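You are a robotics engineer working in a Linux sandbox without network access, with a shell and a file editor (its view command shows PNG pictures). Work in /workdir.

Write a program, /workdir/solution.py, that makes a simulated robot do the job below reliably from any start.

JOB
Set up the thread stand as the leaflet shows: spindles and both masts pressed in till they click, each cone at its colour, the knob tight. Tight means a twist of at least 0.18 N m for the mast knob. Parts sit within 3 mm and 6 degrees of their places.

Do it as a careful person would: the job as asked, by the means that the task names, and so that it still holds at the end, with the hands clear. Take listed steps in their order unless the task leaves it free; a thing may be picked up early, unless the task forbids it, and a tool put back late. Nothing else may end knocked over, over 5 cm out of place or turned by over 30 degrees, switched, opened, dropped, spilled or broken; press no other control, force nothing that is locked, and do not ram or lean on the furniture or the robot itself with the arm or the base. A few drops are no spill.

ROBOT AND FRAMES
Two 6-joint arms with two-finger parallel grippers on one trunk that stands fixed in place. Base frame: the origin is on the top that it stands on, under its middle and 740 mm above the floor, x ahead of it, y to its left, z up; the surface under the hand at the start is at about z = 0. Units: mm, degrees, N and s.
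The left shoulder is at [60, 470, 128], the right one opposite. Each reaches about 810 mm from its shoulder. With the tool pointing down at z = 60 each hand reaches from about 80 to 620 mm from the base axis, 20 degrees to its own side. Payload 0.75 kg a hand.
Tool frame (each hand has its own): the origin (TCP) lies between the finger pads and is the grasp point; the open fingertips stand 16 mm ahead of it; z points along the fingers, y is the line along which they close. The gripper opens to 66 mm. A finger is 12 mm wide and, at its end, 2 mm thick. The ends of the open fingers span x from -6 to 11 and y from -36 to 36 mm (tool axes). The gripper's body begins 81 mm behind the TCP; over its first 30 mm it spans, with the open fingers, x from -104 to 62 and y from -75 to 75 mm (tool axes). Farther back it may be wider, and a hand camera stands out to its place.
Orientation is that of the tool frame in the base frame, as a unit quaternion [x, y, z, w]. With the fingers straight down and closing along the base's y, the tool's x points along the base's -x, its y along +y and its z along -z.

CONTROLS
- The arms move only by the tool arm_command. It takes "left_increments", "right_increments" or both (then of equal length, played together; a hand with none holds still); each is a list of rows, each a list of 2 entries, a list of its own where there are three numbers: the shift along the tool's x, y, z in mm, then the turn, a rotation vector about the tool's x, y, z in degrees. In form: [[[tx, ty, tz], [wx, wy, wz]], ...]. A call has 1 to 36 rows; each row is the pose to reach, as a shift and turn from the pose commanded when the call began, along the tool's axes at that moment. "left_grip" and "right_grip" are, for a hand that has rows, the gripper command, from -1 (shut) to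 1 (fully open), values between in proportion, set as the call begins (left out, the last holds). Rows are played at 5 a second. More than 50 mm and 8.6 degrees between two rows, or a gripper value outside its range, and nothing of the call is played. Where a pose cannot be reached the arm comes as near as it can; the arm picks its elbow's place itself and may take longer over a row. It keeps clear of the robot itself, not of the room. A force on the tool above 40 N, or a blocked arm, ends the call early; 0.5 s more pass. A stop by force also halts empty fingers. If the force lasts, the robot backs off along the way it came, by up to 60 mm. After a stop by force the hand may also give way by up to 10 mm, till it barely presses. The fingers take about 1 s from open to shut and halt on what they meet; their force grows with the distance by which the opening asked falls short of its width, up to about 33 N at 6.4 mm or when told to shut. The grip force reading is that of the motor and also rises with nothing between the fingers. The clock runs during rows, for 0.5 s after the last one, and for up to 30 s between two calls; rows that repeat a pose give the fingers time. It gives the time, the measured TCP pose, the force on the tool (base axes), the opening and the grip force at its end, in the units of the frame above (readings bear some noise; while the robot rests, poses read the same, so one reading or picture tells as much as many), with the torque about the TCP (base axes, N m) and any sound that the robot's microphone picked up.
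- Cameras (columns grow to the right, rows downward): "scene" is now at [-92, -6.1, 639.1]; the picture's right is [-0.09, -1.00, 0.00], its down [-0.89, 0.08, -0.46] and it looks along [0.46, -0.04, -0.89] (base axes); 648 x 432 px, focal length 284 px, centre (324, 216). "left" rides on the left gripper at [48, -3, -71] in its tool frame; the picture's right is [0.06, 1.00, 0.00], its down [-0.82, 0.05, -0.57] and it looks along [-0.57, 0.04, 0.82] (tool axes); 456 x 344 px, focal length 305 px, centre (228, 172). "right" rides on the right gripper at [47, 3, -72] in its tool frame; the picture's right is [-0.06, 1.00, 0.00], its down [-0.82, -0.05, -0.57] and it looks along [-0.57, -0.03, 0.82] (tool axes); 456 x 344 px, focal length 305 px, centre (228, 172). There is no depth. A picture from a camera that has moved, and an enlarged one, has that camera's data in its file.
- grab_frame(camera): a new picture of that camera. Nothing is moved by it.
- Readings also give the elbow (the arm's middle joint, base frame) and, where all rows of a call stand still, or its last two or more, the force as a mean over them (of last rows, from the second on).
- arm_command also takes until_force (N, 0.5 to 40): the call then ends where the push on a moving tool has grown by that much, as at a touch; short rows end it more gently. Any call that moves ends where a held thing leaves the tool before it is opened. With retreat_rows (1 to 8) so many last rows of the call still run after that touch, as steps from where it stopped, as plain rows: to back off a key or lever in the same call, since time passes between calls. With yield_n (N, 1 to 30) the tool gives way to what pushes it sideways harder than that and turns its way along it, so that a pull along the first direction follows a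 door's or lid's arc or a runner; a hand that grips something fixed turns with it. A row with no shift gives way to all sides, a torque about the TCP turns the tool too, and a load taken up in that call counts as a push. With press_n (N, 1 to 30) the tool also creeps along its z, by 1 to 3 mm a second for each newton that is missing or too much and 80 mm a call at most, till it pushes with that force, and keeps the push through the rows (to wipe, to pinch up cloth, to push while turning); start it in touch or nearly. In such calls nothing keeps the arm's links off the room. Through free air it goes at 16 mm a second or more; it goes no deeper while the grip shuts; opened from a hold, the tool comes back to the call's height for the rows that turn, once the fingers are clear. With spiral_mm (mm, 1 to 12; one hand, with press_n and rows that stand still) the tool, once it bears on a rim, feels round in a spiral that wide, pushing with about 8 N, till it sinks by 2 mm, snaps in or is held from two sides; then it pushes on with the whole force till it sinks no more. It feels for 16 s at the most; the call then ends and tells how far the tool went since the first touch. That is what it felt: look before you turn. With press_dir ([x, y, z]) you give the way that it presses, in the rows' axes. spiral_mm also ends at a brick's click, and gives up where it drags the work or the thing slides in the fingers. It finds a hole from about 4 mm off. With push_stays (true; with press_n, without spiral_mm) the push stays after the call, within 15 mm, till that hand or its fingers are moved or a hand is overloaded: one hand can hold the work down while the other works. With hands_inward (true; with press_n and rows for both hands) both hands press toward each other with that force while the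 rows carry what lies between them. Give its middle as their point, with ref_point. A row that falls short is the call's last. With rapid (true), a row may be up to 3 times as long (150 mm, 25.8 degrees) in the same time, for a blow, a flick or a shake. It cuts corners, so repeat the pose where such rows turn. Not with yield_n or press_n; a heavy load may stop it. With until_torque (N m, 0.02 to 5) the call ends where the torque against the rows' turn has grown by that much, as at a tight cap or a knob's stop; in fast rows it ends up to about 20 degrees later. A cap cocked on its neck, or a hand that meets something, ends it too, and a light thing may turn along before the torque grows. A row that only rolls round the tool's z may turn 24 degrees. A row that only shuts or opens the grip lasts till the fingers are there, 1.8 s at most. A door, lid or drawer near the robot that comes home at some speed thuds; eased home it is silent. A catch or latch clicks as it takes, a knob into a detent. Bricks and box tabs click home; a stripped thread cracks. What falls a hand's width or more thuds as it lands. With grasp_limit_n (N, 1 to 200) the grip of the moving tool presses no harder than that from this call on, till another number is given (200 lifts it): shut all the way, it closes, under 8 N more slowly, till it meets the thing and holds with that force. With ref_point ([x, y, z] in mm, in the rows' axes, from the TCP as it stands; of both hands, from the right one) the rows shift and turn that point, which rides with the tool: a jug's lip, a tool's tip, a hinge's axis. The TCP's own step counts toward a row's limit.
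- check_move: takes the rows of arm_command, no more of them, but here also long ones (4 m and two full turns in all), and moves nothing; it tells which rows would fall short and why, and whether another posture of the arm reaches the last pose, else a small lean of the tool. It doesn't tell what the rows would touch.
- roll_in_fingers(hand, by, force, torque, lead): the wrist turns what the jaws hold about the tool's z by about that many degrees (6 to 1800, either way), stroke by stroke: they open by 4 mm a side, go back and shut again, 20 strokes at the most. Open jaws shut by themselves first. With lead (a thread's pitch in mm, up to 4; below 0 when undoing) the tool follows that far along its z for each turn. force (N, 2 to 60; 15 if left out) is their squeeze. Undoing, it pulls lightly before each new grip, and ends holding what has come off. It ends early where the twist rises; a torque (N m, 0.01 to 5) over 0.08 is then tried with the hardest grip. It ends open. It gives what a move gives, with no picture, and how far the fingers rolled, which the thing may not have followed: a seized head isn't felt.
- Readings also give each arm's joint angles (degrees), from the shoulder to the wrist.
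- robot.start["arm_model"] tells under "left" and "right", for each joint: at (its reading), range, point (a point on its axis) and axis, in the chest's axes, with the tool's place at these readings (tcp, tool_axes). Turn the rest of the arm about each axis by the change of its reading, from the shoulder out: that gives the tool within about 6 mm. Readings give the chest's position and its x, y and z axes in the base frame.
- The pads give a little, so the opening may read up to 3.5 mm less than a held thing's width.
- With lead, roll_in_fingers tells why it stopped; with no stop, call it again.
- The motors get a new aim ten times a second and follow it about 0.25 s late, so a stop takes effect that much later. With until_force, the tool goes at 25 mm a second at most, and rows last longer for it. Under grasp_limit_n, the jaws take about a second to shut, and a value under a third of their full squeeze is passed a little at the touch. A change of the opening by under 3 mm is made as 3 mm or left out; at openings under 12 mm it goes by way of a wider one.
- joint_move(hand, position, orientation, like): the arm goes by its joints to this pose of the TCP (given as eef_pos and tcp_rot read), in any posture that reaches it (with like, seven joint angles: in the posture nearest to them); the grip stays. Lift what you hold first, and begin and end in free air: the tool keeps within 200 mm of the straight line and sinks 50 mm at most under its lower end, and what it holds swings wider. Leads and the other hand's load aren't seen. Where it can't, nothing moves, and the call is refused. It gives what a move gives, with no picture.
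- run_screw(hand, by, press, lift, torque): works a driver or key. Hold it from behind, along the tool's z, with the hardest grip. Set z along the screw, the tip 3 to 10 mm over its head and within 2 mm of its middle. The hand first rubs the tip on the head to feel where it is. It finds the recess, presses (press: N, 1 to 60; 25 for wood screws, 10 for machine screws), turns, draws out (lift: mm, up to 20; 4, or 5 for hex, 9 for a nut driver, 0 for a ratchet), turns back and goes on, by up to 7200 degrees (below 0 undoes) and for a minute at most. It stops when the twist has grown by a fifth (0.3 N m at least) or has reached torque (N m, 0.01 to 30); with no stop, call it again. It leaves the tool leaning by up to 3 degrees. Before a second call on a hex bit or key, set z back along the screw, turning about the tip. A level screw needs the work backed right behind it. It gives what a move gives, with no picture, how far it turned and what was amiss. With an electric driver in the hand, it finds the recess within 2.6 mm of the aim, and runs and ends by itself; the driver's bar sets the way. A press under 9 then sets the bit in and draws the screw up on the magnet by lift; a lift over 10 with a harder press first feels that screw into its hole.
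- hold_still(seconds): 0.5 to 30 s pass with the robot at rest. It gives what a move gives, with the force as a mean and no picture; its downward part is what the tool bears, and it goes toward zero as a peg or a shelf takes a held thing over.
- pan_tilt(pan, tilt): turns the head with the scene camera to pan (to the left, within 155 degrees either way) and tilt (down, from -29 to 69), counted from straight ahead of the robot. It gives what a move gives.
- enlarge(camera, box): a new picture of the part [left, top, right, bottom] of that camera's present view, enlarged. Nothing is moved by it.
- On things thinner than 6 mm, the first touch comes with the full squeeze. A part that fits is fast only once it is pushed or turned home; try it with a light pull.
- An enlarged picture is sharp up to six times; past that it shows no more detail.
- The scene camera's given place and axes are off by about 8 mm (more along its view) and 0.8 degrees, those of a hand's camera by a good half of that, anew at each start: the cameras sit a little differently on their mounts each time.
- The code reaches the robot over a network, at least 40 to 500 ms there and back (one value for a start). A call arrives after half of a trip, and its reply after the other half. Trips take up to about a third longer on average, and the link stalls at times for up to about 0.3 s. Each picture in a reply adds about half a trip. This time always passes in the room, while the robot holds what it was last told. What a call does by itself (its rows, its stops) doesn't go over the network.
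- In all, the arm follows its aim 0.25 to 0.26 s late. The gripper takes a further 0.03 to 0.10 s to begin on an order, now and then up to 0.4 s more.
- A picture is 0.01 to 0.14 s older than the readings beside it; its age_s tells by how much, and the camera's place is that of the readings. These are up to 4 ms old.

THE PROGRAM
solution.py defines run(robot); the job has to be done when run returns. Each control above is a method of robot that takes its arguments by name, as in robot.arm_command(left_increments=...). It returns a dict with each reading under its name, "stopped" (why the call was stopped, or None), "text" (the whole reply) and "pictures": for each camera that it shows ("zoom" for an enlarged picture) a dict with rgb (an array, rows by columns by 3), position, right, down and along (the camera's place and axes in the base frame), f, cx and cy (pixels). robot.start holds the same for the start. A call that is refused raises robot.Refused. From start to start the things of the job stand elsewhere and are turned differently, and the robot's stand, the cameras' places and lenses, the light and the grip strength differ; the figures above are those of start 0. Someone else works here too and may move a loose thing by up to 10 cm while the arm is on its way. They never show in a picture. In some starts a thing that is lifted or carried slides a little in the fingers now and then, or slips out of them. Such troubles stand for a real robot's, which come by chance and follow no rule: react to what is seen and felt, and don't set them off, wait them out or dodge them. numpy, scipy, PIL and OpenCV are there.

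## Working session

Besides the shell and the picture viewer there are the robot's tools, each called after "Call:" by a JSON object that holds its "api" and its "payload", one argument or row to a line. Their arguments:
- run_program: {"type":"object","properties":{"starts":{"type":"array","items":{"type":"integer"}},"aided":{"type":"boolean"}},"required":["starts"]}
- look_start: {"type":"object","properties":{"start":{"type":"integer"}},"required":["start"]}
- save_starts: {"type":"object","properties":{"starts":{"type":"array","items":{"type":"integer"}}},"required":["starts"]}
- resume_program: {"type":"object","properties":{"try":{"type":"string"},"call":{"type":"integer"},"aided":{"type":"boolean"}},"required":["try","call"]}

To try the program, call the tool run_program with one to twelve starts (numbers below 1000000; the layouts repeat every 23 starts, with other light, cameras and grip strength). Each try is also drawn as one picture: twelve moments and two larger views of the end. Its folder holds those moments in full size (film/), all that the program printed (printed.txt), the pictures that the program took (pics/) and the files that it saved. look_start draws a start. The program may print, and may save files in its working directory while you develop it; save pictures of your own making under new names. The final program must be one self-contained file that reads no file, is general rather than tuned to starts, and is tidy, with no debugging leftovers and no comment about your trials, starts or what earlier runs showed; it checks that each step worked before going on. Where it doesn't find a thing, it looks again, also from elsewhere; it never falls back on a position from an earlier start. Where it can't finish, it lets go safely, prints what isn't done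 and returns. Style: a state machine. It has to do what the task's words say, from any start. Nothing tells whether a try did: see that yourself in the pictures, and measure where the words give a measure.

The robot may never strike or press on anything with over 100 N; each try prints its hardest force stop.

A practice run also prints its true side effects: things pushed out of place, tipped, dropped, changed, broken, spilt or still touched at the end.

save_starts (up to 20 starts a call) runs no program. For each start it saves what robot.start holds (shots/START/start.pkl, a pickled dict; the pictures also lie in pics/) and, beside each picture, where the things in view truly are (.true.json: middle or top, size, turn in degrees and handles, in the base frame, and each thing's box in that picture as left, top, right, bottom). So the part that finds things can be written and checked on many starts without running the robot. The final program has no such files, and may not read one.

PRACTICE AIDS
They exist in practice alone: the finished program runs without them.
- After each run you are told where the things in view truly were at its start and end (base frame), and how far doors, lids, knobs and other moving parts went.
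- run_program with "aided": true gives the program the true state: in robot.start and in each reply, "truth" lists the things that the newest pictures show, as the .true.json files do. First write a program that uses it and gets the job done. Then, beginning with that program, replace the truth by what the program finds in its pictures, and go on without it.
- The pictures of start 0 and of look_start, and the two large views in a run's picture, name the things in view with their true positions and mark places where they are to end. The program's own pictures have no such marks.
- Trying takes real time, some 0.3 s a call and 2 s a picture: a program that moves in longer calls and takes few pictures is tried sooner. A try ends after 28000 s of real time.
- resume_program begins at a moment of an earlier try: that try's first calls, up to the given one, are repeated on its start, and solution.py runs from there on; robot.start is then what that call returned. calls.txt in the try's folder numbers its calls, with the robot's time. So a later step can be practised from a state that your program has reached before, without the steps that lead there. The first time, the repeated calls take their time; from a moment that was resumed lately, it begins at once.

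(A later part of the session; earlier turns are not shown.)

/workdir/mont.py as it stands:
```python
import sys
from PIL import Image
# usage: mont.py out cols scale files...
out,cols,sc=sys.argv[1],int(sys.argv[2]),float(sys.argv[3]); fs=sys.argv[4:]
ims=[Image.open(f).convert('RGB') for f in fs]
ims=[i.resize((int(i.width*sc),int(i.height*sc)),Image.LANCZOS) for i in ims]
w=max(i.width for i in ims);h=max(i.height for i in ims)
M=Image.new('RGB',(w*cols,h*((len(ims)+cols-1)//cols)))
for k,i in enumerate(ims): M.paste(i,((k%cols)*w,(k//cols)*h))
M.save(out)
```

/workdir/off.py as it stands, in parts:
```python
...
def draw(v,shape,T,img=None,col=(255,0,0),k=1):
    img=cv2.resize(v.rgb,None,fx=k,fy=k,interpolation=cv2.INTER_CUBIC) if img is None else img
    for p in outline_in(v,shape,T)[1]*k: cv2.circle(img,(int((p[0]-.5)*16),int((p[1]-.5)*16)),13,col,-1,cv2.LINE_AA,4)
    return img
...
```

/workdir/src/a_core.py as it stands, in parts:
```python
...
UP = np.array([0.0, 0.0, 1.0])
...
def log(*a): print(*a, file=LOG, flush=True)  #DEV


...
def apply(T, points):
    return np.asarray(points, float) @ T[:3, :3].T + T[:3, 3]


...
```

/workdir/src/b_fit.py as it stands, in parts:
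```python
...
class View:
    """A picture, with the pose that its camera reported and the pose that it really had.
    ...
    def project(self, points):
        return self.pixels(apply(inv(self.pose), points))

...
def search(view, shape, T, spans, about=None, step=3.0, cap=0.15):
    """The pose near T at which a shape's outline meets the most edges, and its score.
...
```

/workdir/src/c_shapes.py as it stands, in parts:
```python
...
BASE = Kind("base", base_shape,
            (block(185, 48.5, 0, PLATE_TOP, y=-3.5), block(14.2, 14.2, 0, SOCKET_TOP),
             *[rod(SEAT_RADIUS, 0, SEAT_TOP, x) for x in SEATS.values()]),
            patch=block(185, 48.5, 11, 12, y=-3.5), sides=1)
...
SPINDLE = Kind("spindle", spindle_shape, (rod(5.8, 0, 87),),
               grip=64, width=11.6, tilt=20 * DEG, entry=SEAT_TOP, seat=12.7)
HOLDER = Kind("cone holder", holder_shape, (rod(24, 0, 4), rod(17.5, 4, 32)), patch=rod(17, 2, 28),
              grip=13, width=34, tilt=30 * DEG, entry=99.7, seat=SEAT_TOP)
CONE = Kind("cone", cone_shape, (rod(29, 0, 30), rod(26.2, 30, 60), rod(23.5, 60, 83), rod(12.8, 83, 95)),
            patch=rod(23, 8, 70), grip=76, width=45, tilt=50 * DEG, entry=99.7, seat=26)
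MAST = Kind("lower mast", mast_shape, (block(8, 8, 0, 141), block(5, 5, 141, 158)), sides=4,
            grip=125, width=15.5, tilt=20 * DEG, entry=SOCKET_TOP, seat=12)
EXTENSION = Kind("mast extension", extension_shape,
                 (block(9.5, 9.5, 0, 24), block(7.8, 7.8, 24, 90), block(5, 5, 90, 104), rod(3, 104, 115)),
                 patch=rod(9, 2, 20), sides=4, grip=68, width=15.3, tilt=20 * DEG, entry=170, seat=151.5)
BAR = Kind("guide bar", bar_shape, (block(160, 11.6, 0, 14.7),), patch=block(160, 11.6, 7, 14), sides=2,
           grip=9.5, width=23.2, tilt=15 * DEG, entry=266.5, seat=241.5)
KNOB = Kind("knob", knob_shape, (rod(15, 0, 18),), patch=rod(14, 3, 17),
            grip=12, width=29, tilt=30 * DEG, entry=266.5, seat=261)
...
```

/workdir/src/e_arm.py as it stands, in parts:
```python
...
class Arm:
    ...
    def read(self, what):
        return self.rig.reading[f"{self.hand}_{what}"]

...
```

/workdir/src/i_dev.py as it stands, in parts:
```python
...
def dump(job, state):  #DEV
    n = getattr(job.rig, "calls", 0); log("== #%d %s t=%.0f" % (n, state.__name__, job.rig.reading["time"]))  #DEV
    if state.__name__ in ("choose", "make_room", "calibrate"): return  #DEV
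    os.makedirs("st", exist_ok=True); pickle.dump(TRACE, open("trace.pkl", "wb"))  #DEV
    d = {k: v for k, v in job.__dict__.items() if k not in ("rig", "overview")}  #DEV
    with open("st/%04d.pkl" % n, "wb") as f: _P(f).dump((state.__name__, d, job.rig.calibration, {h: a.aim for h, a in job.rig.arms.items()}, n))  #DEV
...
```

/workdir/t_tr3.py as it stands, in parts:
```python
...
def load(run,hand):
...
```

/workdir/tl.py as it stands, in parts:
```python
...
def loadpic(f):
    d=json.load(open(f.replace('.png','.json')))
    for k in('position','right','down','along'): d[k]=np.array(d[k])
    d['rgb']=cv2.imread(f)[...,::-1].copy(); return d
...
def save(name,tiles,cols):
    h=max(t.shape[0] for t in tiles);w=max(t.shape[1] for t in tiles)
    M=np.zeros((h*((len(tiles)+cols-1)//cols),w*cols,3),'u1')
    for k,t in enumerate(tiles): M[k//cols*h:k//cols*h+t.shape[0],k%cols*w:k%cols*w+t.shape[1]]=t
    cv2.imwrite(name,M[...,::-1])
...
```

```bash
cd /workdir && for s in 1 7 8; do echo "=== $s"; grep -v "^      \(glide\|opening\|#\|haul\)" runs/030_start$s/log.txt | cut -c1-220 | tail -42; done
```

```text
=== 1
   seen knob red [(0.91, [295.0, -342.0])]
   seen mast extension black [(0.6, [315.0, -281.0])]
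== #129 calibrate t=237
   #131 calib q=0.96 n=151 d [ 0.2  0.9  0.3 -0.2  0.1  0.5] at [251.7 -78.2   0.3]
   #133 calib q=0.76 n=158 d [ 0.1 -0.4  0.6 -0.2 -0.   0.2] at [251.9 -78.5   0.6]
   #135 calib q=0.78 n=158 d [-0.2  0.1  0.2  0.   0.3 -0.2] at [251.5 -78.1   0.2]
   #138 calib q=0.97 n=167 d [ 0.1 -0.2 -0.3 -0.6 -0.  -0.1] at [251.9 -78.3  -0.3]
   #140 calib q=0.92 n=194 d [-0.1  0.1 -0.2 -0.3  0.1  0.1] at [251.6 -78.1  -0.2]
   #142 calib q=0.91 n=285 d [ 0.3 -0.1 -0.7 -0.3 -0.3 -0. ] at [252.  -78.1  -0.7]
calibration [1.4 1.1 1.9 0.7 1.2 1.9 1.3 2.  1.2 2.4 2.8 3.2 1.8 2.  2.2 2.4 1.7 0.7 0.7 1.8 0.7 2.4 1.3 2.5 0.8 0.8 1.6 1.  2.5 1.3 2.4] [251.71 -78.09   0.34] [ 0.72 -0.03  0.38 -0.28  0.99  0.16] [ 0.61 -0.09 -0.09 -0
   seen guide bar black [(0.54, [110.0, -240.0])]
   seen cone orange [(0.5, [241.0, 156.0])]
   seen cone teal [(0.44, [117.0, 193.0])]
   seen cone purple [(0.7, [387.0, 366.0])]
   seen cone yellow [(0.68, [236.0, 423.0])]
   seen cone holder black [(0.93, [184.0, -301.0]), (0.87, [328.0, -493.0]), (0.85, [554.0, -403.0]), (0.82, [510.0, -288.0])]
   seen knob red [(0.91, [295.0, -342.0])]
   seen mast extension black [(0.6, [315.0, -281.0])]
== #142 choose t=273
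== #142 pick t=273
pick spindle [ 391.61 -186.96   15.  ] to 145.0 [388.41 -29.76  12.7 ] right 10.0 cost 0.2
   #144 spindle q=0.78 n=39 d [ 2.7 -0.9  0.  -0.   0.   0. ] at [ 392.3 -189.7   15. ]
   #146 spindle q=0.62 n=31 d [ 0.3 -0.5  0.1  0.  -0.   0. ] at [ 392.  -190.3   15.1]
      held [-1.78  0.32  0.83  0.16  0.53  0.57]
== #150 place t=292
   #152 held_spindle q=0.79 n=27 d [-1.6  0.2  0.   0.5  0.9 -0. ] at [386.5 -27.9  40.9]
   #152 base q=1.00 n=49 d [0.5 0.  0.  0.  0.  0.1] at [252.2 -77.9   0. ]
   #160 spindle q=0.86 n=43 d [ 0.5  0.2  0.1  0.   0.  -0. ] at [389.2 -29.   12.8]
== #160 choose t=308
== #160 press t=308
press spindle right
      press 12 [ 0.52 -0.5  -0.3 ] F [-0.8, -0.6, 10.9]
      press 18 [-0.78 -0.62 -0.31] F [-0.5, -0.9, 18.4]
      press 23 [-0.58 -1.01 -0.41] F [1.5, 1.1, 23.1]
      press 27 [ 0.04 -2.01 -0.31] F [0.8, 1.4, 23.7]
      press 31 [-1.68 -1.02 -0.53] F [-3.4, -4.9, 21.5]
      press 34 [-0.99 -0.11 -1.09] F [5.9, 4.8, 38.1]
== #172 choose t=328
== #172 pick t=328
pick spindle [ 392.69 -224.95   15.  ] to 60.0 [308.73 -57.85  12.7 ] right 0.0 cost 0.1
   #174 spindle q=0.42 n=21 d [12.1  1.8 -0.   0.1 -0.  -0. ] at [ 393.7 -212.8   15. ]
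SETBACK pick the spindle is not where it was
=== 7
   seen cone holder black [(0.86, [136.0, 2.0]), (0.97, [145.0, -119.0]), (0.93, [282.0, -170.0]), (0.89, [546.0, -217.0])]
   seen knob red [(0.83, [286.0, -458.0])]
   seen mast extension black [(0.72, [290.0, -341.0])]
== #38 choose t=68
== #38 make_room t=68
== #38 pick t=68
pick guide bar [267.23  44.6    0.  ] to None [225. 105.   0.] left 0.0 cost 1.2
   #41 bar q=0.41 n=46 d [-2.   4.3  0.  -0.  -0.  -1.6] at [271.6  46.4   0. ]
SETBACK pick the guide bar is not where it was
== #41 recover t=88
== #42 survey t=90
   seen guide bar black [(0.91, [267.0, 45.0])]
   seen cone orange [(0.63, [355.0, 185.0])]
   seen cone teal [(0.68, [240.0, 274.0])]
   seen cone purple [(0.78, [317.0, 398.0])]
   seen cone yellow [(0.75, [298.0, 498.0])]
   seen cone holder black [(0.86, [136.0, 2.0]), (0.97, [145.0, -119.0]), (0.92, [282.0, -170.0]), (0.89, [546.0, -217.0])]
   seen knob red [(0.86, [286.0, -458.0])]
   seen mast extension black [(0.74, [290.0, -341.0])]
== #49 choose t=96
== #49 make_room t=96
== #49 pick t=96
pick guide bar [267.23  44.62   0.  ] to None [225. 105.   0.] left 0.0 cost 1.2
   #51 bar q=0.45 n=50 d [-1.6  4.4 -0.  -0.   0.  -1.7] at [271.7  46.   -0. ]
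SETBACK pick the guide bar is not where it was
== #51 recover t=108
== #52 survey t=111
   seen guide bar black [(0.91, [267.0, 45.0])]
   seen cone orange [(0.62, [355.0, 185.0])]
   seen cone teal [(0.67, [240.0, 274.0])]
   seen cone purple [(0.74, [317.0, 398.0])]
   seen cone yellow [(0.77, [298.0, 498.0])]
   seen cone holder black [(0.86, [136.0, 2.0]), (0.97, [145.0, -119.0]), (0.92, [282.0, -170.0]), (0.89, [546.0, -217.0])]
   seen knob red [(0.83, [286.0, -458.0])]
   seen mast extension black [(0.74, [290.0, -341.0])]
== #59 choose t=116
== #59 make_room t=116
== #59 pick t=116
pick guide bar [267.23  44.62   0.  ] to None [225. 105.   0.] left 0.0 cost 1.2
   #61 bar q=0.47 n=53 d [-1.9  4.2  0.  -0.  -0.  -1.6] at [271.6  46.3   0. ]
   #63 bar q=0.37 n=29 d [ 0.7 -0.9  0.  -0.   0.  -1.3] at [270.6  45.7   0. ]
SETBACK pick the guide bar is not where it was
=== 8
== #216 press t=516
press spindle right
      press 12 [0.15 1.91 0.06] F [-0.8, -0.9, 12.2]
      press 18 [ 0.34 -0.08 -1.16] F [-0.3, -1.0, 14.6]
== #224 choose t=534
== #224 pick t=534
pick spindle [ 410.37 -375.82   15.  ] to 145.0 [ 312.47 -191.71   12.7 ] right 10.0 cost 0.1
   #227 spindle q=0.74 n=37 d [-4.3 -5.2  0.   0.1 -0.  -0. ] at [ 405.1 -371.7   15. ]
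   #229 spindle q=0.64 n=32 d [ 0.5 -0.1  0.   0.2 -0.  -0. ] at [ 404.9 -372.2   15. ]
      held [-1.15 -0.16  2.51 -0.05 -0.05 -0.24]
== #233 place t=553
   #235 held_spindle q=0.45 n=15 d [ 0.  -0.   0.   0.  -0.1 -0. ] at [ 314.3 -191.8   37.4]
   #235 base q=1.00 n=46 d [-0.4 -1.1  0.   0.   0.   0. ] at [234.8 -68.8   0. ]
   #243 spindle q=0.84 n=42 d [0.9 0.5 0.1 0.  0.  0. ] at [ 312.4 -192.3   12.8]
== #243 choose t=571
== #243 press t=571
press spindle right
      press 12 [ 0.81  0.1  -0.3 ] F [-1.6, -2.5, 8.2]
      press 18 [ 0.81 -0.   -0.4 ] F [0.4, 1.0, 20.7]
      press 23 [ 0.01 -0.38 -0.2 ] F [-1.0, -0.5, 17.4]
      press 27 [-0.4  -0.28 -0.4 ] F [0.6, 2.0, 26.1]
      press 31 [-0.4  -0.38 -1.21] F [1.2, -0.4, 33.4]
== #254 choose t=593
== #254 pick t=593
pick cone holder [ 167.92 -304.12    0.  ] to -145.0 [158.27  54.32  23.2 ] right -14.999999999999998 cost 2.0
   #256 holder q=0.22 n=8 d [10.4  3.2 -0.  -0.  -0.   0. ] at [ 173.  -294.4   -0. ]
SETBACK pick the cone holder is not where it was
== #256 recover t=598
== #257 survey t=600
   seen guide bar black [(0.68, [179.0, -193.0])]
   seen cone orange [(0.55, [437.0, 301.0])]
   seen cone teal [(0.64, [252.0, 283.0])]
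   seen cone purple [(0.68, [383.0, 468.0])]
   seen cone yellow [(0.7, [236.0, 487.0])]
   seen cone holder black [(0.95, [168.0, -304.0]), (0.93, [219.0, -409.0]), (0.87, [472.0, -5.0]), (0.86, [563.0, -192.0])]
   seen knob red [(0.9, [307.0, -298.0])]
   seen mast extension black [(0.5, [339.0, -350.0])]
== #264 choose t=604
== #264 pick t=604
pick cone holder [ 167.92 -304.14    0.  ] to -145.0 [158.27  54.32  23.2 ] right -14.999999999999998 cost 2.0
   #266 holder q=0.27 n=10 d [11.2  2.1 -0.   0.  -0.   0. ] at [ 174.4 -294.7   -0. ]
SETBACK pick the cone holder is not where it was
```

```bash
cd /workdir && cp runs/030_start1/dbg/0174_spindle.jpg view/a1.jpg && cp runs/030_start7/dbg/0041_bar.jpg view/a2.jpg && cp runs/030_start7/dbg/0063_bar.jpg view/a3.jpg && cp runs/030_start8/dbg/0256_holder.jpg view/a4.jpg && cp runs/030_start6/dbg/0238_spindle.jpg view/a5.jpg; grep -n "SETBACK" -B3 runs/030_start1/log.txt | cut -c1-200 | head -20; grep -n "SETBACK" -B3 runs/030_start8/log.txt | cut -c1-200 | head -8; python3 mont.py view/m.png 3 1.3 view/a[1-5].jpg
```

```text
67-      haul [ 7.62  1.15 -0.87] [-2.64 -0.79  0.19 -1.61 -0.65  0.57] [11.6, 7.4, -0.6] 55.1
68-      opening 66 66.0 0.1
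69-   #67 base q=0.33 n=41 d [-0.4 -9.5 -0.   0.   0.  -4.2] at [406.5  45.8   0. ]
70:SETBACK haul the base is not where it was
--
95-      haul [-6.45  3.75  4.18] [ 1.01 -0.23  0.32  1.21  0.77 -0.02] [10.1, 10.6, -3.9] 48.8
96-      opening 66 65.7 0.0
97-   #90 base q=0.25 n=14 d [ 9.8 -3.  -0.   0.  -0.   1.4] at [275.5 -52.5   0. ]
98:SETBACK haul the base is not where it was
--
200-== #172 pick t=328
201-pick spindle [ 392.69 -224.95   15.  ] to 60.0 [308.73 -57.85  12.7 ] right 0.0 cost 0.1
202-   #174 spindle q=0.42 n=21 d [12.1  1.8 -0.   0.1 -0.  -0. ] at [ 393.7 -212.8   15. ]
203:SETBACK pick the spindle is not where it was
68-      haul [-6.57 -1.62 -1.58] [-1.17 -0.51 -0.29 -0.84 -0.44 -0.09] [1.3, 7.0, -3.8] 55.0
69-      opening 66 65.8 0.0
70-   #69 base q=0.23 n=55 d [-7.4 -8.6  0.   0.   0.  -2.7] at [326.4  13.9   0. ]
71:SETBACK haul the base is not where it was
--
282-== #254 pick t=593
283-pick cone holder [ 167.92 -304.12    0.  ] to -145.0 [158.27  54.32  23.2 ] right -14.999999999999998 cost 2.0
284-   #256 holder q=0.22 n=8 d [10.4  3.2 -0.  -0.  -0.   0. ] at [ 173.  -294.4   -0. ]
```

View /workdir/view/m.png

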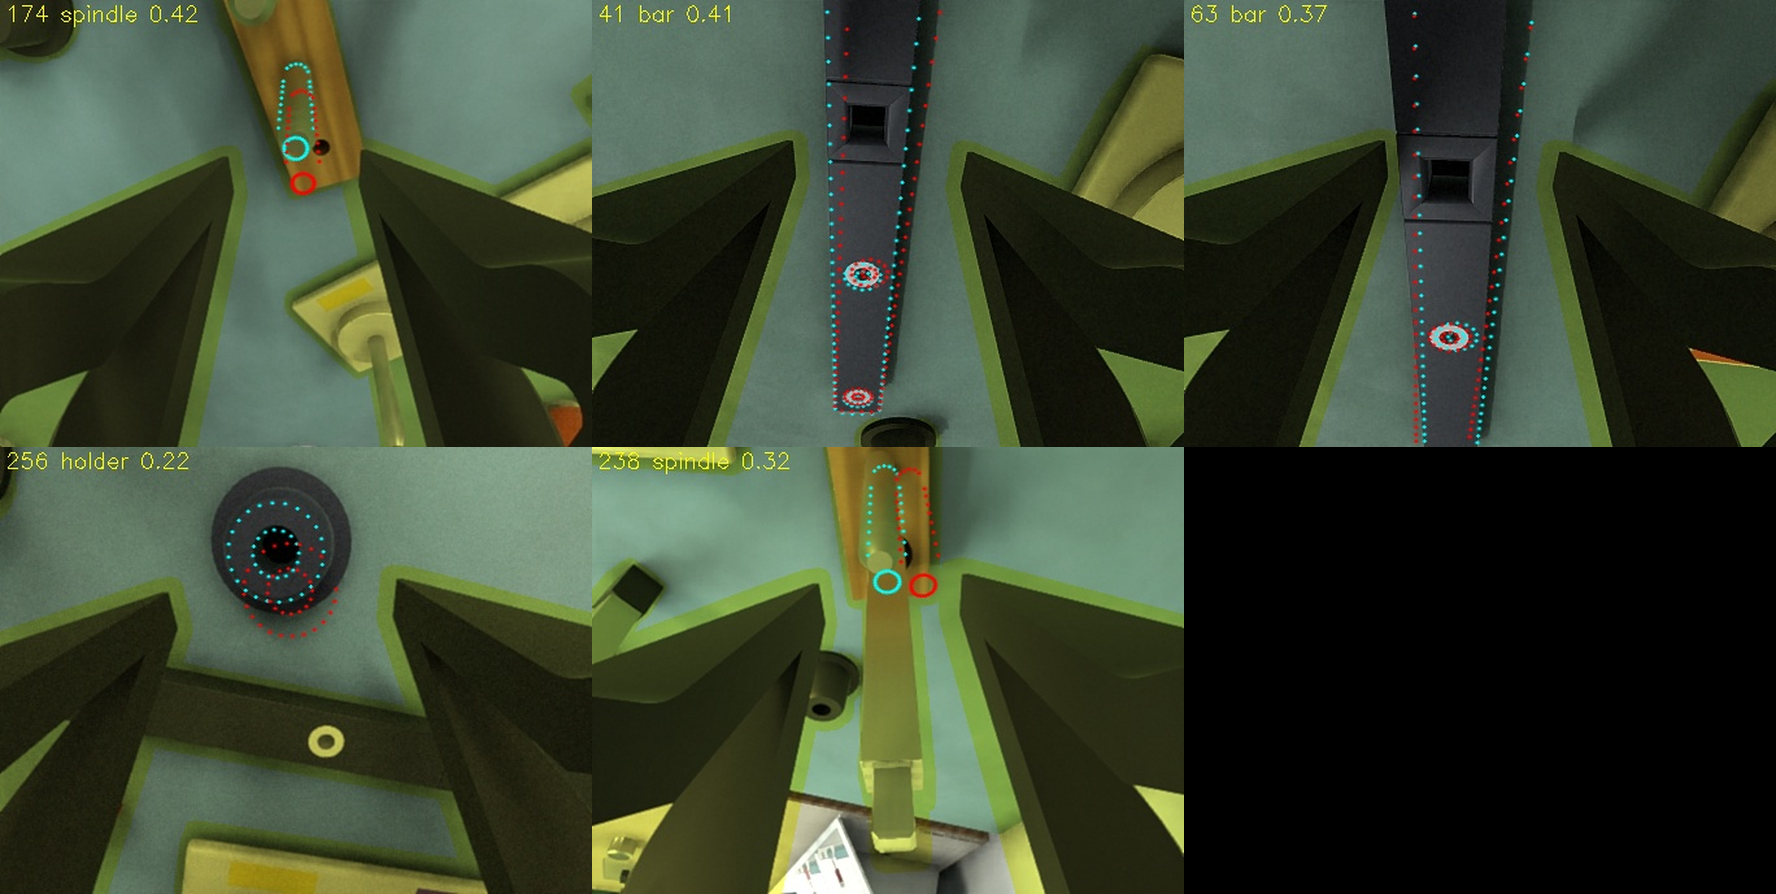

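```bash
cd /workdir
ls runs | grep -v "^0[01]" | tr '\n' ' '; ls runs/030_start1; ls runs/030_start1/pics | head -20; nproc; free -g | head -2; df -h /workdir | tail -1; cat tl.py | head -40
```

```text
020_start0 021_start0 022_start11 022_start13 022_start16 022_start17 022_start18 022_start2 022_start21 022_start4 022_start7 022_start9 023_start0 024_start0 025_start0 026_start0 027_start0 028_start0 028_start1 028_start2 028_start3 028_start4 028_start5 029_start0 030_start1 030_start2 030_start3 030_start4 030_start5 030_start6 030_start7 030_start8 031_start0 calls.txt
dbg
film
film.png
log.txt
pics
printed.txt
solution.py
st
trace.pkl
000_left.json
000_left.png
000_right.json
000_right.png
000_scene.json
000_scene.png
005_zoom.json
005_zoom.png
006_zoom.json
006_zoom.png
007_zoom.json
007_zoom.png
008_zoom.json
008_zoom.png
009_zoom.json
009_zoom.png
010_zoom.json
010_zoom.png
013_left.json
013_left.png
2
               total        used        free      shared  buff/cache   available
Mem:               3           0           3           0           0           3
/dev/vda        252G  2.4G   79G   3% /
"""offline helpers"""
import json,pickle,glob,os,numpy as np,cv2
from scipy.spatial.transform import Rotation as Rot
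np.set_printoptions(precision=2,suppress=True,linewidth=170)
def loadpic(f):
    d=json.load(open(f.replace('.png','.json')))
    for k in('position','right','down','along'): d[k]=np.array(d[k])
    d['rgb']=cv2.imread(f)[...,::-1].copy(); return d
def back(p,u,v,z):
    d=p['along']+p['right']*(u-p['cx'])/p['f']+p['down']*(v-p['cy'])/p['f']
    return p['position']+d*(z-p['position'][2])/d[2]
def save(name,tiles,cols):
    h=max(t.shape[0] for t in tiles);w=max(t.shape[1] for t in tiles)
    M=np.zeros((h*((len(tiles)+cols-1)//cols),w*cols,3),'u1')
    for k,t in enumerate(tiles): M[k//cols*h:k//cols*h+t.shape[0],k%cols*w:k%cols*w+t.shape[1]]=t
    cv2.imwrite(name,M[...,::-1])
def scatter(x,y,cols=None,ylim=None,title='',size=(370,230),r=None):
    x=np.array(x,float);y=np.array(y,float);W,H=size;im=np.full((H,W,3),255,'u1')
    lo,hi=ylim or (y.min(),y.max()); X=lambda v:int(25+(v-x.min())/(np.ptp(x)+1e-9)*(W-35)); Y=lambda v:int(H-14-(np.clip(v,lo,hi)-lo)/(hi-lo+1e-9)*(H-30))
    for g in np.linspace(lo,hi,7): cv2.line(im,(25,Y(g)),(W-5,Y(g)),(215,215,215)); cv2.putText(im,'%.1f'%g,(0,Y(g)+3),0,.3,(0,0,0))
    for i in range(len(x)): cv2.circle(im,(X(x[i]),Y(y[i])),2 if r is None else int(r[i]),(0,0,0) if cols is None else tuple(int(c) for c in cols[i]),-1)
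    cv2.putText(im,f'{title}  x {x.min():.0f}..{x.max():.0f}',(28,11),0,.38,(0,0,0)); return im
```

```bash
cd /workdir && cat > mk_set.py <<'E'
"""collects sightings of runs into sets/<run>.pkl"""
import sys,re
from off import *
os.makedirs('sets',exist_ok=True)
for run in sys.argv[1:]:
    out=[]; txt=open(f'runs/{run}/log.txt').read()
    for f in sorted(glob.glob(f'runs/{run}/dbg/*.npz')):
        n,tag=re.match(r'(\d+)_(.*)\.npz',os.path.basename(f)).groups()
        if tag in('fingers',): continue
        ps=[p for p in glob.glob(f'runs/{run}/pics/{int(n):03d}_[lr]*.png')]
        if not ps: print('none',f); continue
        d=np.load(f); q=re.search(rf'#{int(n)} {tag} q=([\d.]+)',txt)
        out.append(dict(run=run,n=int(n),tag=tag,pic=ps[0],pose=d['pose'],cover=d['cover'].astype('f2'),guess=d['guess'],fit=d['fit'],q=float(q[1]) if q else -1))
    pickle.dump(out,open(f'sets/{run}.pkl','wb')); print(run,len(out))
E
python3 mk_set.py 030_start{1..8} 028_start{0..5} 2>&1 | tail -22; ls runs/030_start1/pics | grep png | tail -5; ls runs/030_start1/dbg | tail -4
```

```text
none runs/028_start4/dbg/0024_calib.npz
none runs/028_start4/dbg/0027_calib.npz
none runs/028_start4/dbg/0029_calib.npz
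none runs/028_start4/dbg/0033_calib.npz
none runs/028_start4/dbg/0037_calib.npz
none runs/028_start4/dbg/0039_calib.npz
none runs/028_start4/dbg/0041_bar.npz
028_start4 3
none runs/028_start5/dbg/0011_calib.npz
none runs/028_start5/dbg/0013_calib.npz
none runs/028_start5/dbg/0015_calib.npz
none runs/028_start5/dbg/0021_calib.npz
none runs/028_start5/dbg/0023_calib.npz
none runs/028_start5/dbg/0026_calib.npz
none runs/028_start5/dbg/0028_calib.npz
none runs/028_start5/dbg/0030_calib.npz
none runs/028_start5/dbg/0032_calib.npz
none runs/028_start5/dbg/0034_calib.npz
none runs/028_start5/dbg/0036_calib.npz
none runs/028_start5/dbg/0038_calib.npz
none runs/028_start5/dbg/0041_base.npz
028_start5 2
173_right.png
175_right.png
182_right.png
190_right.png
206_right.png
0160_spindle.jpg
0160_spindle.npz
0174_spindle.jpg
0174_spindle.npz
```

```bash
cd /workdir && sed -n 1,16p runs/030_start1/calls.txt | cut -c1-140; ls runs/030_start1/pics | grep png | tr '\n' ' '; ls runs/030_start1/dbg | grep npz | tr '\n' ' '
```

```text
1 1.1 s pan_tilt
2 4.6 s arm_command
3 6.9 s arm_command
4 7.0 s enlarge
5 7.1 s enlarge
6 7.2 s enlarge
7 7.3 s enlarge
8 7.4 s enlarge
9 7.5 s enlarge
10 17.5 s arm_command
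11 17.5 s grab_frame
12 21.6 s arm_command
13 21.7 s grab_frame
14 26.4 s arm_command
15 26.4 s grab_frame
16 29.4 s arm_command
000_left.png 000_right.png 000_scene.png 005_zoom.png 006_zoom.png 007_zoom.png 008_zoom.png 009_zoom.png 010_zoom.png 013_left.png 015_left.png 018_left.png 020_left.png 023_left.png 026_left.png 028_left.png 032_right.png 035_right.png 037_right.png 039_right.png 042_right.png 044_right.png 047_right.png 050_right.png 052_right.png 060_right.png 068_right.png 072_left.png 083_left.png 087_zoom.png 088_zoom.png 089_zoom.png 090_zoom.png 091_zoom.png 092_zoom.png 095_right.png 110_right.png 114_zoom.png 115_zoom.png 116_zoom.png 117_zoom.png 118_zoom.png 119_zoom.png 122_left.png 124_left.png 126_left.png 130_right.png 132_right.png 135_right.png 137_right.png 147_right.png 150_zoom.png 151_zoom.png 152_zoom.png 153_zoom.png 154_zoom.png 155_zoom.png 157_left.png 160_left.png 162_left.png 166_right.png 168_right.png 170_right.png 173_right.png 175_right.png 182_right.png 190_right.png 206_right.png 0011_calib.npz 0011_fingers.npz 0013_calib.npz 0015_calib.npz 0017_calib.npz 0019_calib.npz 0021_calib.npz 0023_calib.npz 0026_calib.npz 0026_fingers.npz 0028_calib.npz 0030_calib.npz 0032_calib.npz 0034_calib.npz 0036_calib.npz 0038_calib.npz 0040_bar.npz 0042_bar.npz 0048_held_bar.npz 0055_bar.npz 0058_base.npz 0067_base.npz 0077_base.npz 0090_base.npz 0100_calib.npz 0102_calib.npz 0104_calib.npz 0107_calib.npz 0109_calib.npz 0111_calib.npz 0113_base.npz 0122_base.npz 0131_calib.npz 0133_calib.npz 0135_calib.npz 0138_calib.npz 0140_calib.npz 0142_calib.npz 0144_spindle.npz 0146_spindle.npz 0152_base.npz 0152_held_spindle.npz 0160_spindle.npz 0174_spindle.npz 
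```

```bash
cd /workdir && cat > mk_set.py <<'E'
"""collects sightings of runs into sets/<run>.pkl"""
import sys,re
from off import *
os.makedirs('sets',exist_ok=True)
for run in sys.argv[1:]:
    out=[]; txt=open(f'runs/{run}/log.txt').read()
    grabs=[int(l.split()[0]) for l in open(f'runs/{run}/calls.txt') if 'grab_frame' in l]
    pics=sorted([p for p in glob.glob(f'runs/{run}/pics/*.png') if 'zoom' not in p and '/000_' not in p],key=lambda p:int(os.path.basename(p).split('_')[0]))
    if len(pics)!=len(grabs): print(run,'mismatch',len(pics),len(grabs)); continue
    pic=dict(zip(grabs,pics))
    for f in sorted(glob.glob(f'runs/{run}/dbg/*.npz')):
        n,tag=re.match(r'(\d+)_(.*)\.npz',os.path.basename(f)).groups()
        if tag in('fingers',): continue
        d=np.load(f); q=re.search(rf'#{int(n)} {tag} q=([\d.]+)',txt)
        out.append(dict(run=run,n=int(n),tag=tag,pic=pic[int(n)],pose=d['pose'],cover=d['cover'].astype('f2'),guess=d['guess'],fit=d['fit'],q=float(q[1]) if q else -1))
    pickle.dump(out,open(f'sets/{run}.pkl','wb')); print(run,len(out))
E
rm -rf sets; python3 mk_set.py 030_start{1..8} 028_start{0..5} 2>&1 | tail -22
cat > sl.py <<'E'
from off import *
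KN={'spindle':SPINDLE,'holder':HOLDER,'cone':CONE,'mast':MAST,'extension':EXTENSION,'bar':BAR,'knob':KNOB,'base':BASE,'calib':BASE}
def load(tag=None,runs='*'):
    return [s for f in sorted(glob.glob(f'/workdir/sets/{runs}.pkl')) for s in pickle.load(open(f,'rb')) if tag is None or s['tag']==tag]
def view(s):
    v=View(loadpic(s['pic']),'left' if 'left' in s['pic'] else 'right'); v.pose=s['pose']; v.cover=s['cover'].astype('f4'); v.number=s['n']; return v
def crop(v,T,kind,k=2,size=110,shape=None,col=(255,0,0),label=''):
    img=cv2.resize(v.rgb,None,fx=k,fy=k,interpolation=cv2.INTER_CUBIC)
    if shape: draw(v,shape,T,img,col,k)
    c=(v.project(apply(T,UP*kind.height*0.6))*k).astype(int); img=np.pad(img,((size*k,)*2,(size*k,)*2,(0,0)))
    c=np.clip(c,0,np.array(v.size)*k)+size*k; h=size*k//2
    out=img[c[1]-h:c[1]+h,c[0]-h:c[0]+h].copy(); cv2.putText(out,label,(2,12),0,.4,(255,255,0)); return out
E
python3 - <<'E'
from sl import *
import collections
S=load(); c=collections.defaultdict(list)
for s in S: c[s['tag']].append(s['q'])
for k,v in c.items(): print(k,len(v),np.percentile(v,[0,10,50,90]))
S=load('spindle'); t=[crop(view(s),s['fit'],SPINDLE,2,110,label=f"{s['run'][2:]} {s['n']} {s['q']}") for s in S[::3][:40]]
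save('view/m.png',t,8)
E
```

```text
030_start1 42
030_start2 52
030_start3 56
030_start4 69
030_start5 101
030_start6 113
030_start7 18
030_start8 58
028_start0 80
028_start1 19
028_start2 38
028_start3 0
028_start4 15
028_start5 15
calib 248 [0.47 0.62 0.91 0.97]
base 103 [0.23 0.62 0.94 1.  ]
spindle 102 [0.32 0.56 0.78 0.94]
held_spindle 33 [0.23 0.37 0.69 0.8 ]
holder 58 [0.22 0.61 0.81 0.89]
held_holder 18 [0.1  0.41 0.83 0.88]
cone 47 [0.13 0.58 0.66 0.8 ]
held_cone 15 [0.51 0.61 0.74 0.9 ]
bar 22 [0.07 0.41 0.76 0.9 ]
held_bar 5 [0.79 0.81 0.93 1.  ]
knob 7 [0.73 0.77 0.85 0.89]
held_knob 2 [0.74 0.77 0.87 0.97]
mast 6 [0.59 0.61 0.69 0.9 ]
held_mast 2 [0.88 0.89 0.91 0.93]
extension 6 [0.51 0.59 0.71 0.85]
held_extension 2 [0.39 0.42 0.55 0.68]
```

View /workdir/view/m.png

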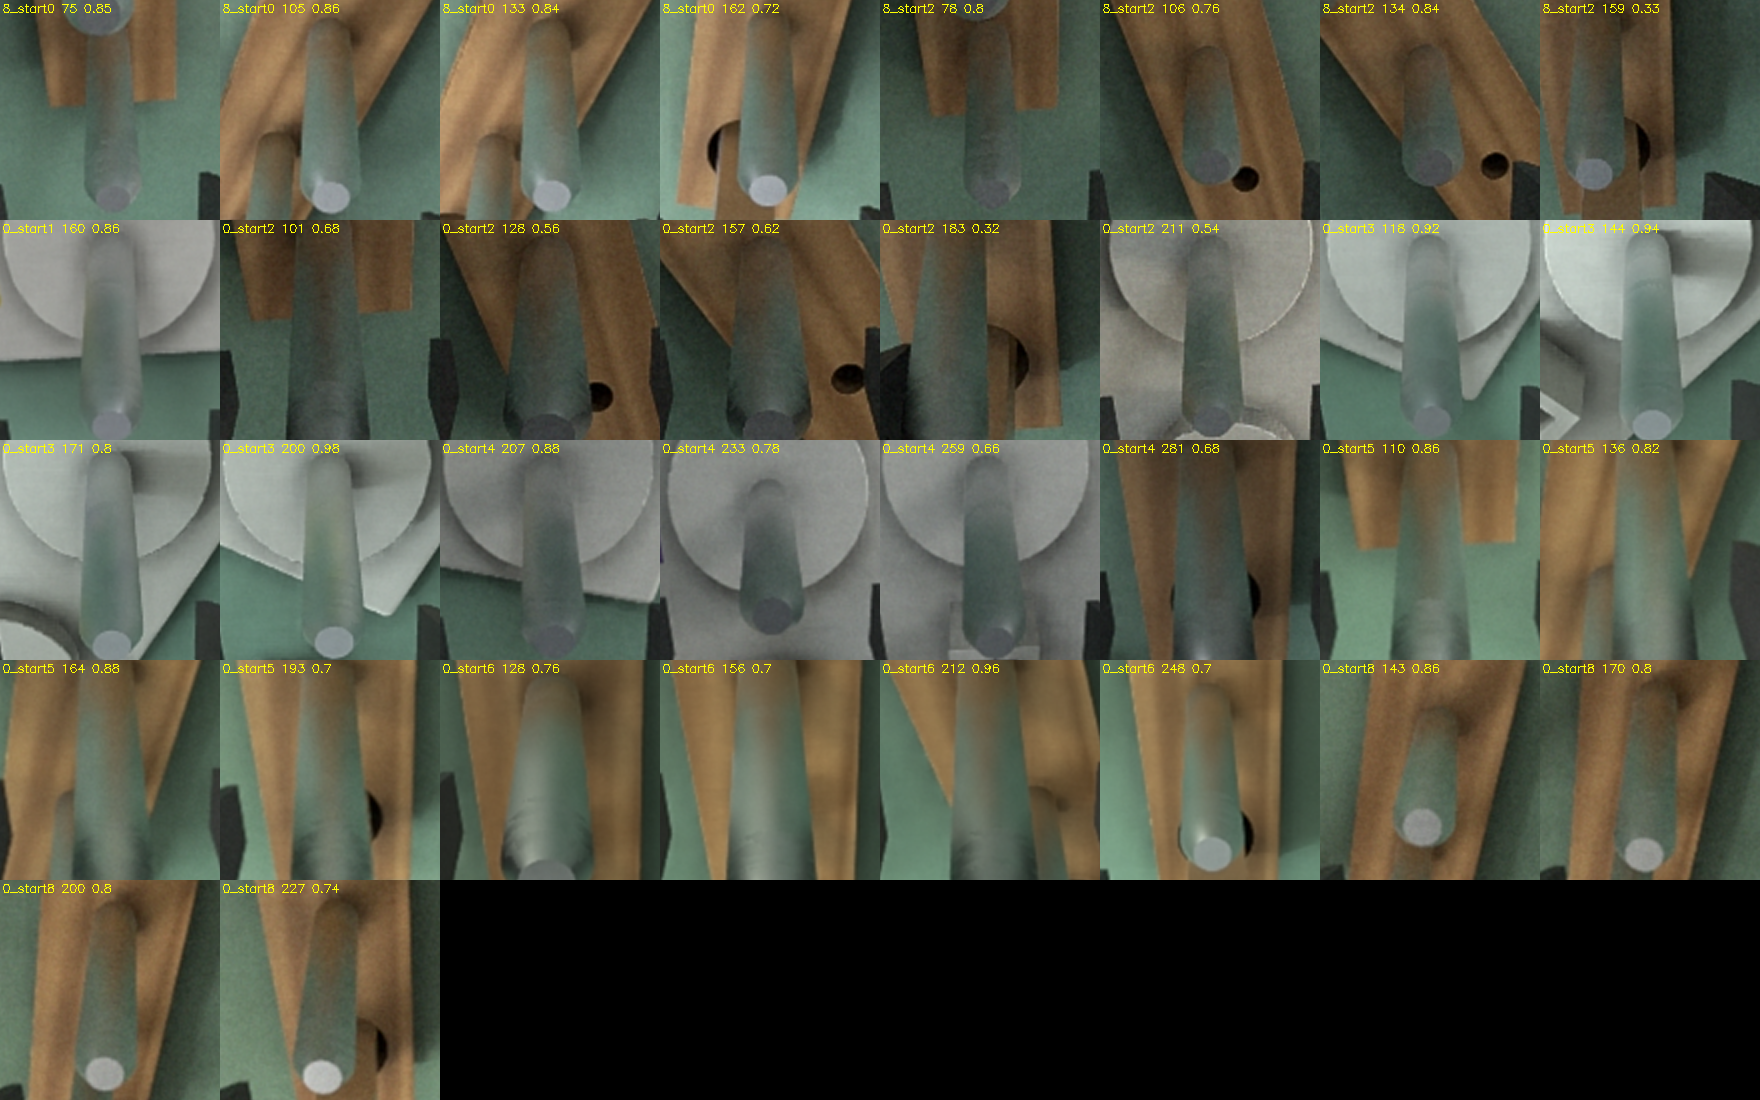

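```bash
cd /workdir && python3 - <<'E'
from sl import *
t=[]
for tag,step,n in (('holder',4,14),('held_holder',2,7),('held_spindle',4,7),('cone',6,7),('held_cone',2,7)):
    S=sorted(load(tag),key=lambda s:s['q']); k=KN[tag.split('_')[-1]]
    S=S[:3]+S[3::step]
    t+=[crop(view(s),s['fit'] if s['q']>.45 else s['guess'],k,1,240,shape=k.shape,label=f"{s['run'][2:]} {s['n']} {s['q']}") for s in S[:n]]
save('view/m.png',t,7)
E
```

```text
(no output)
```

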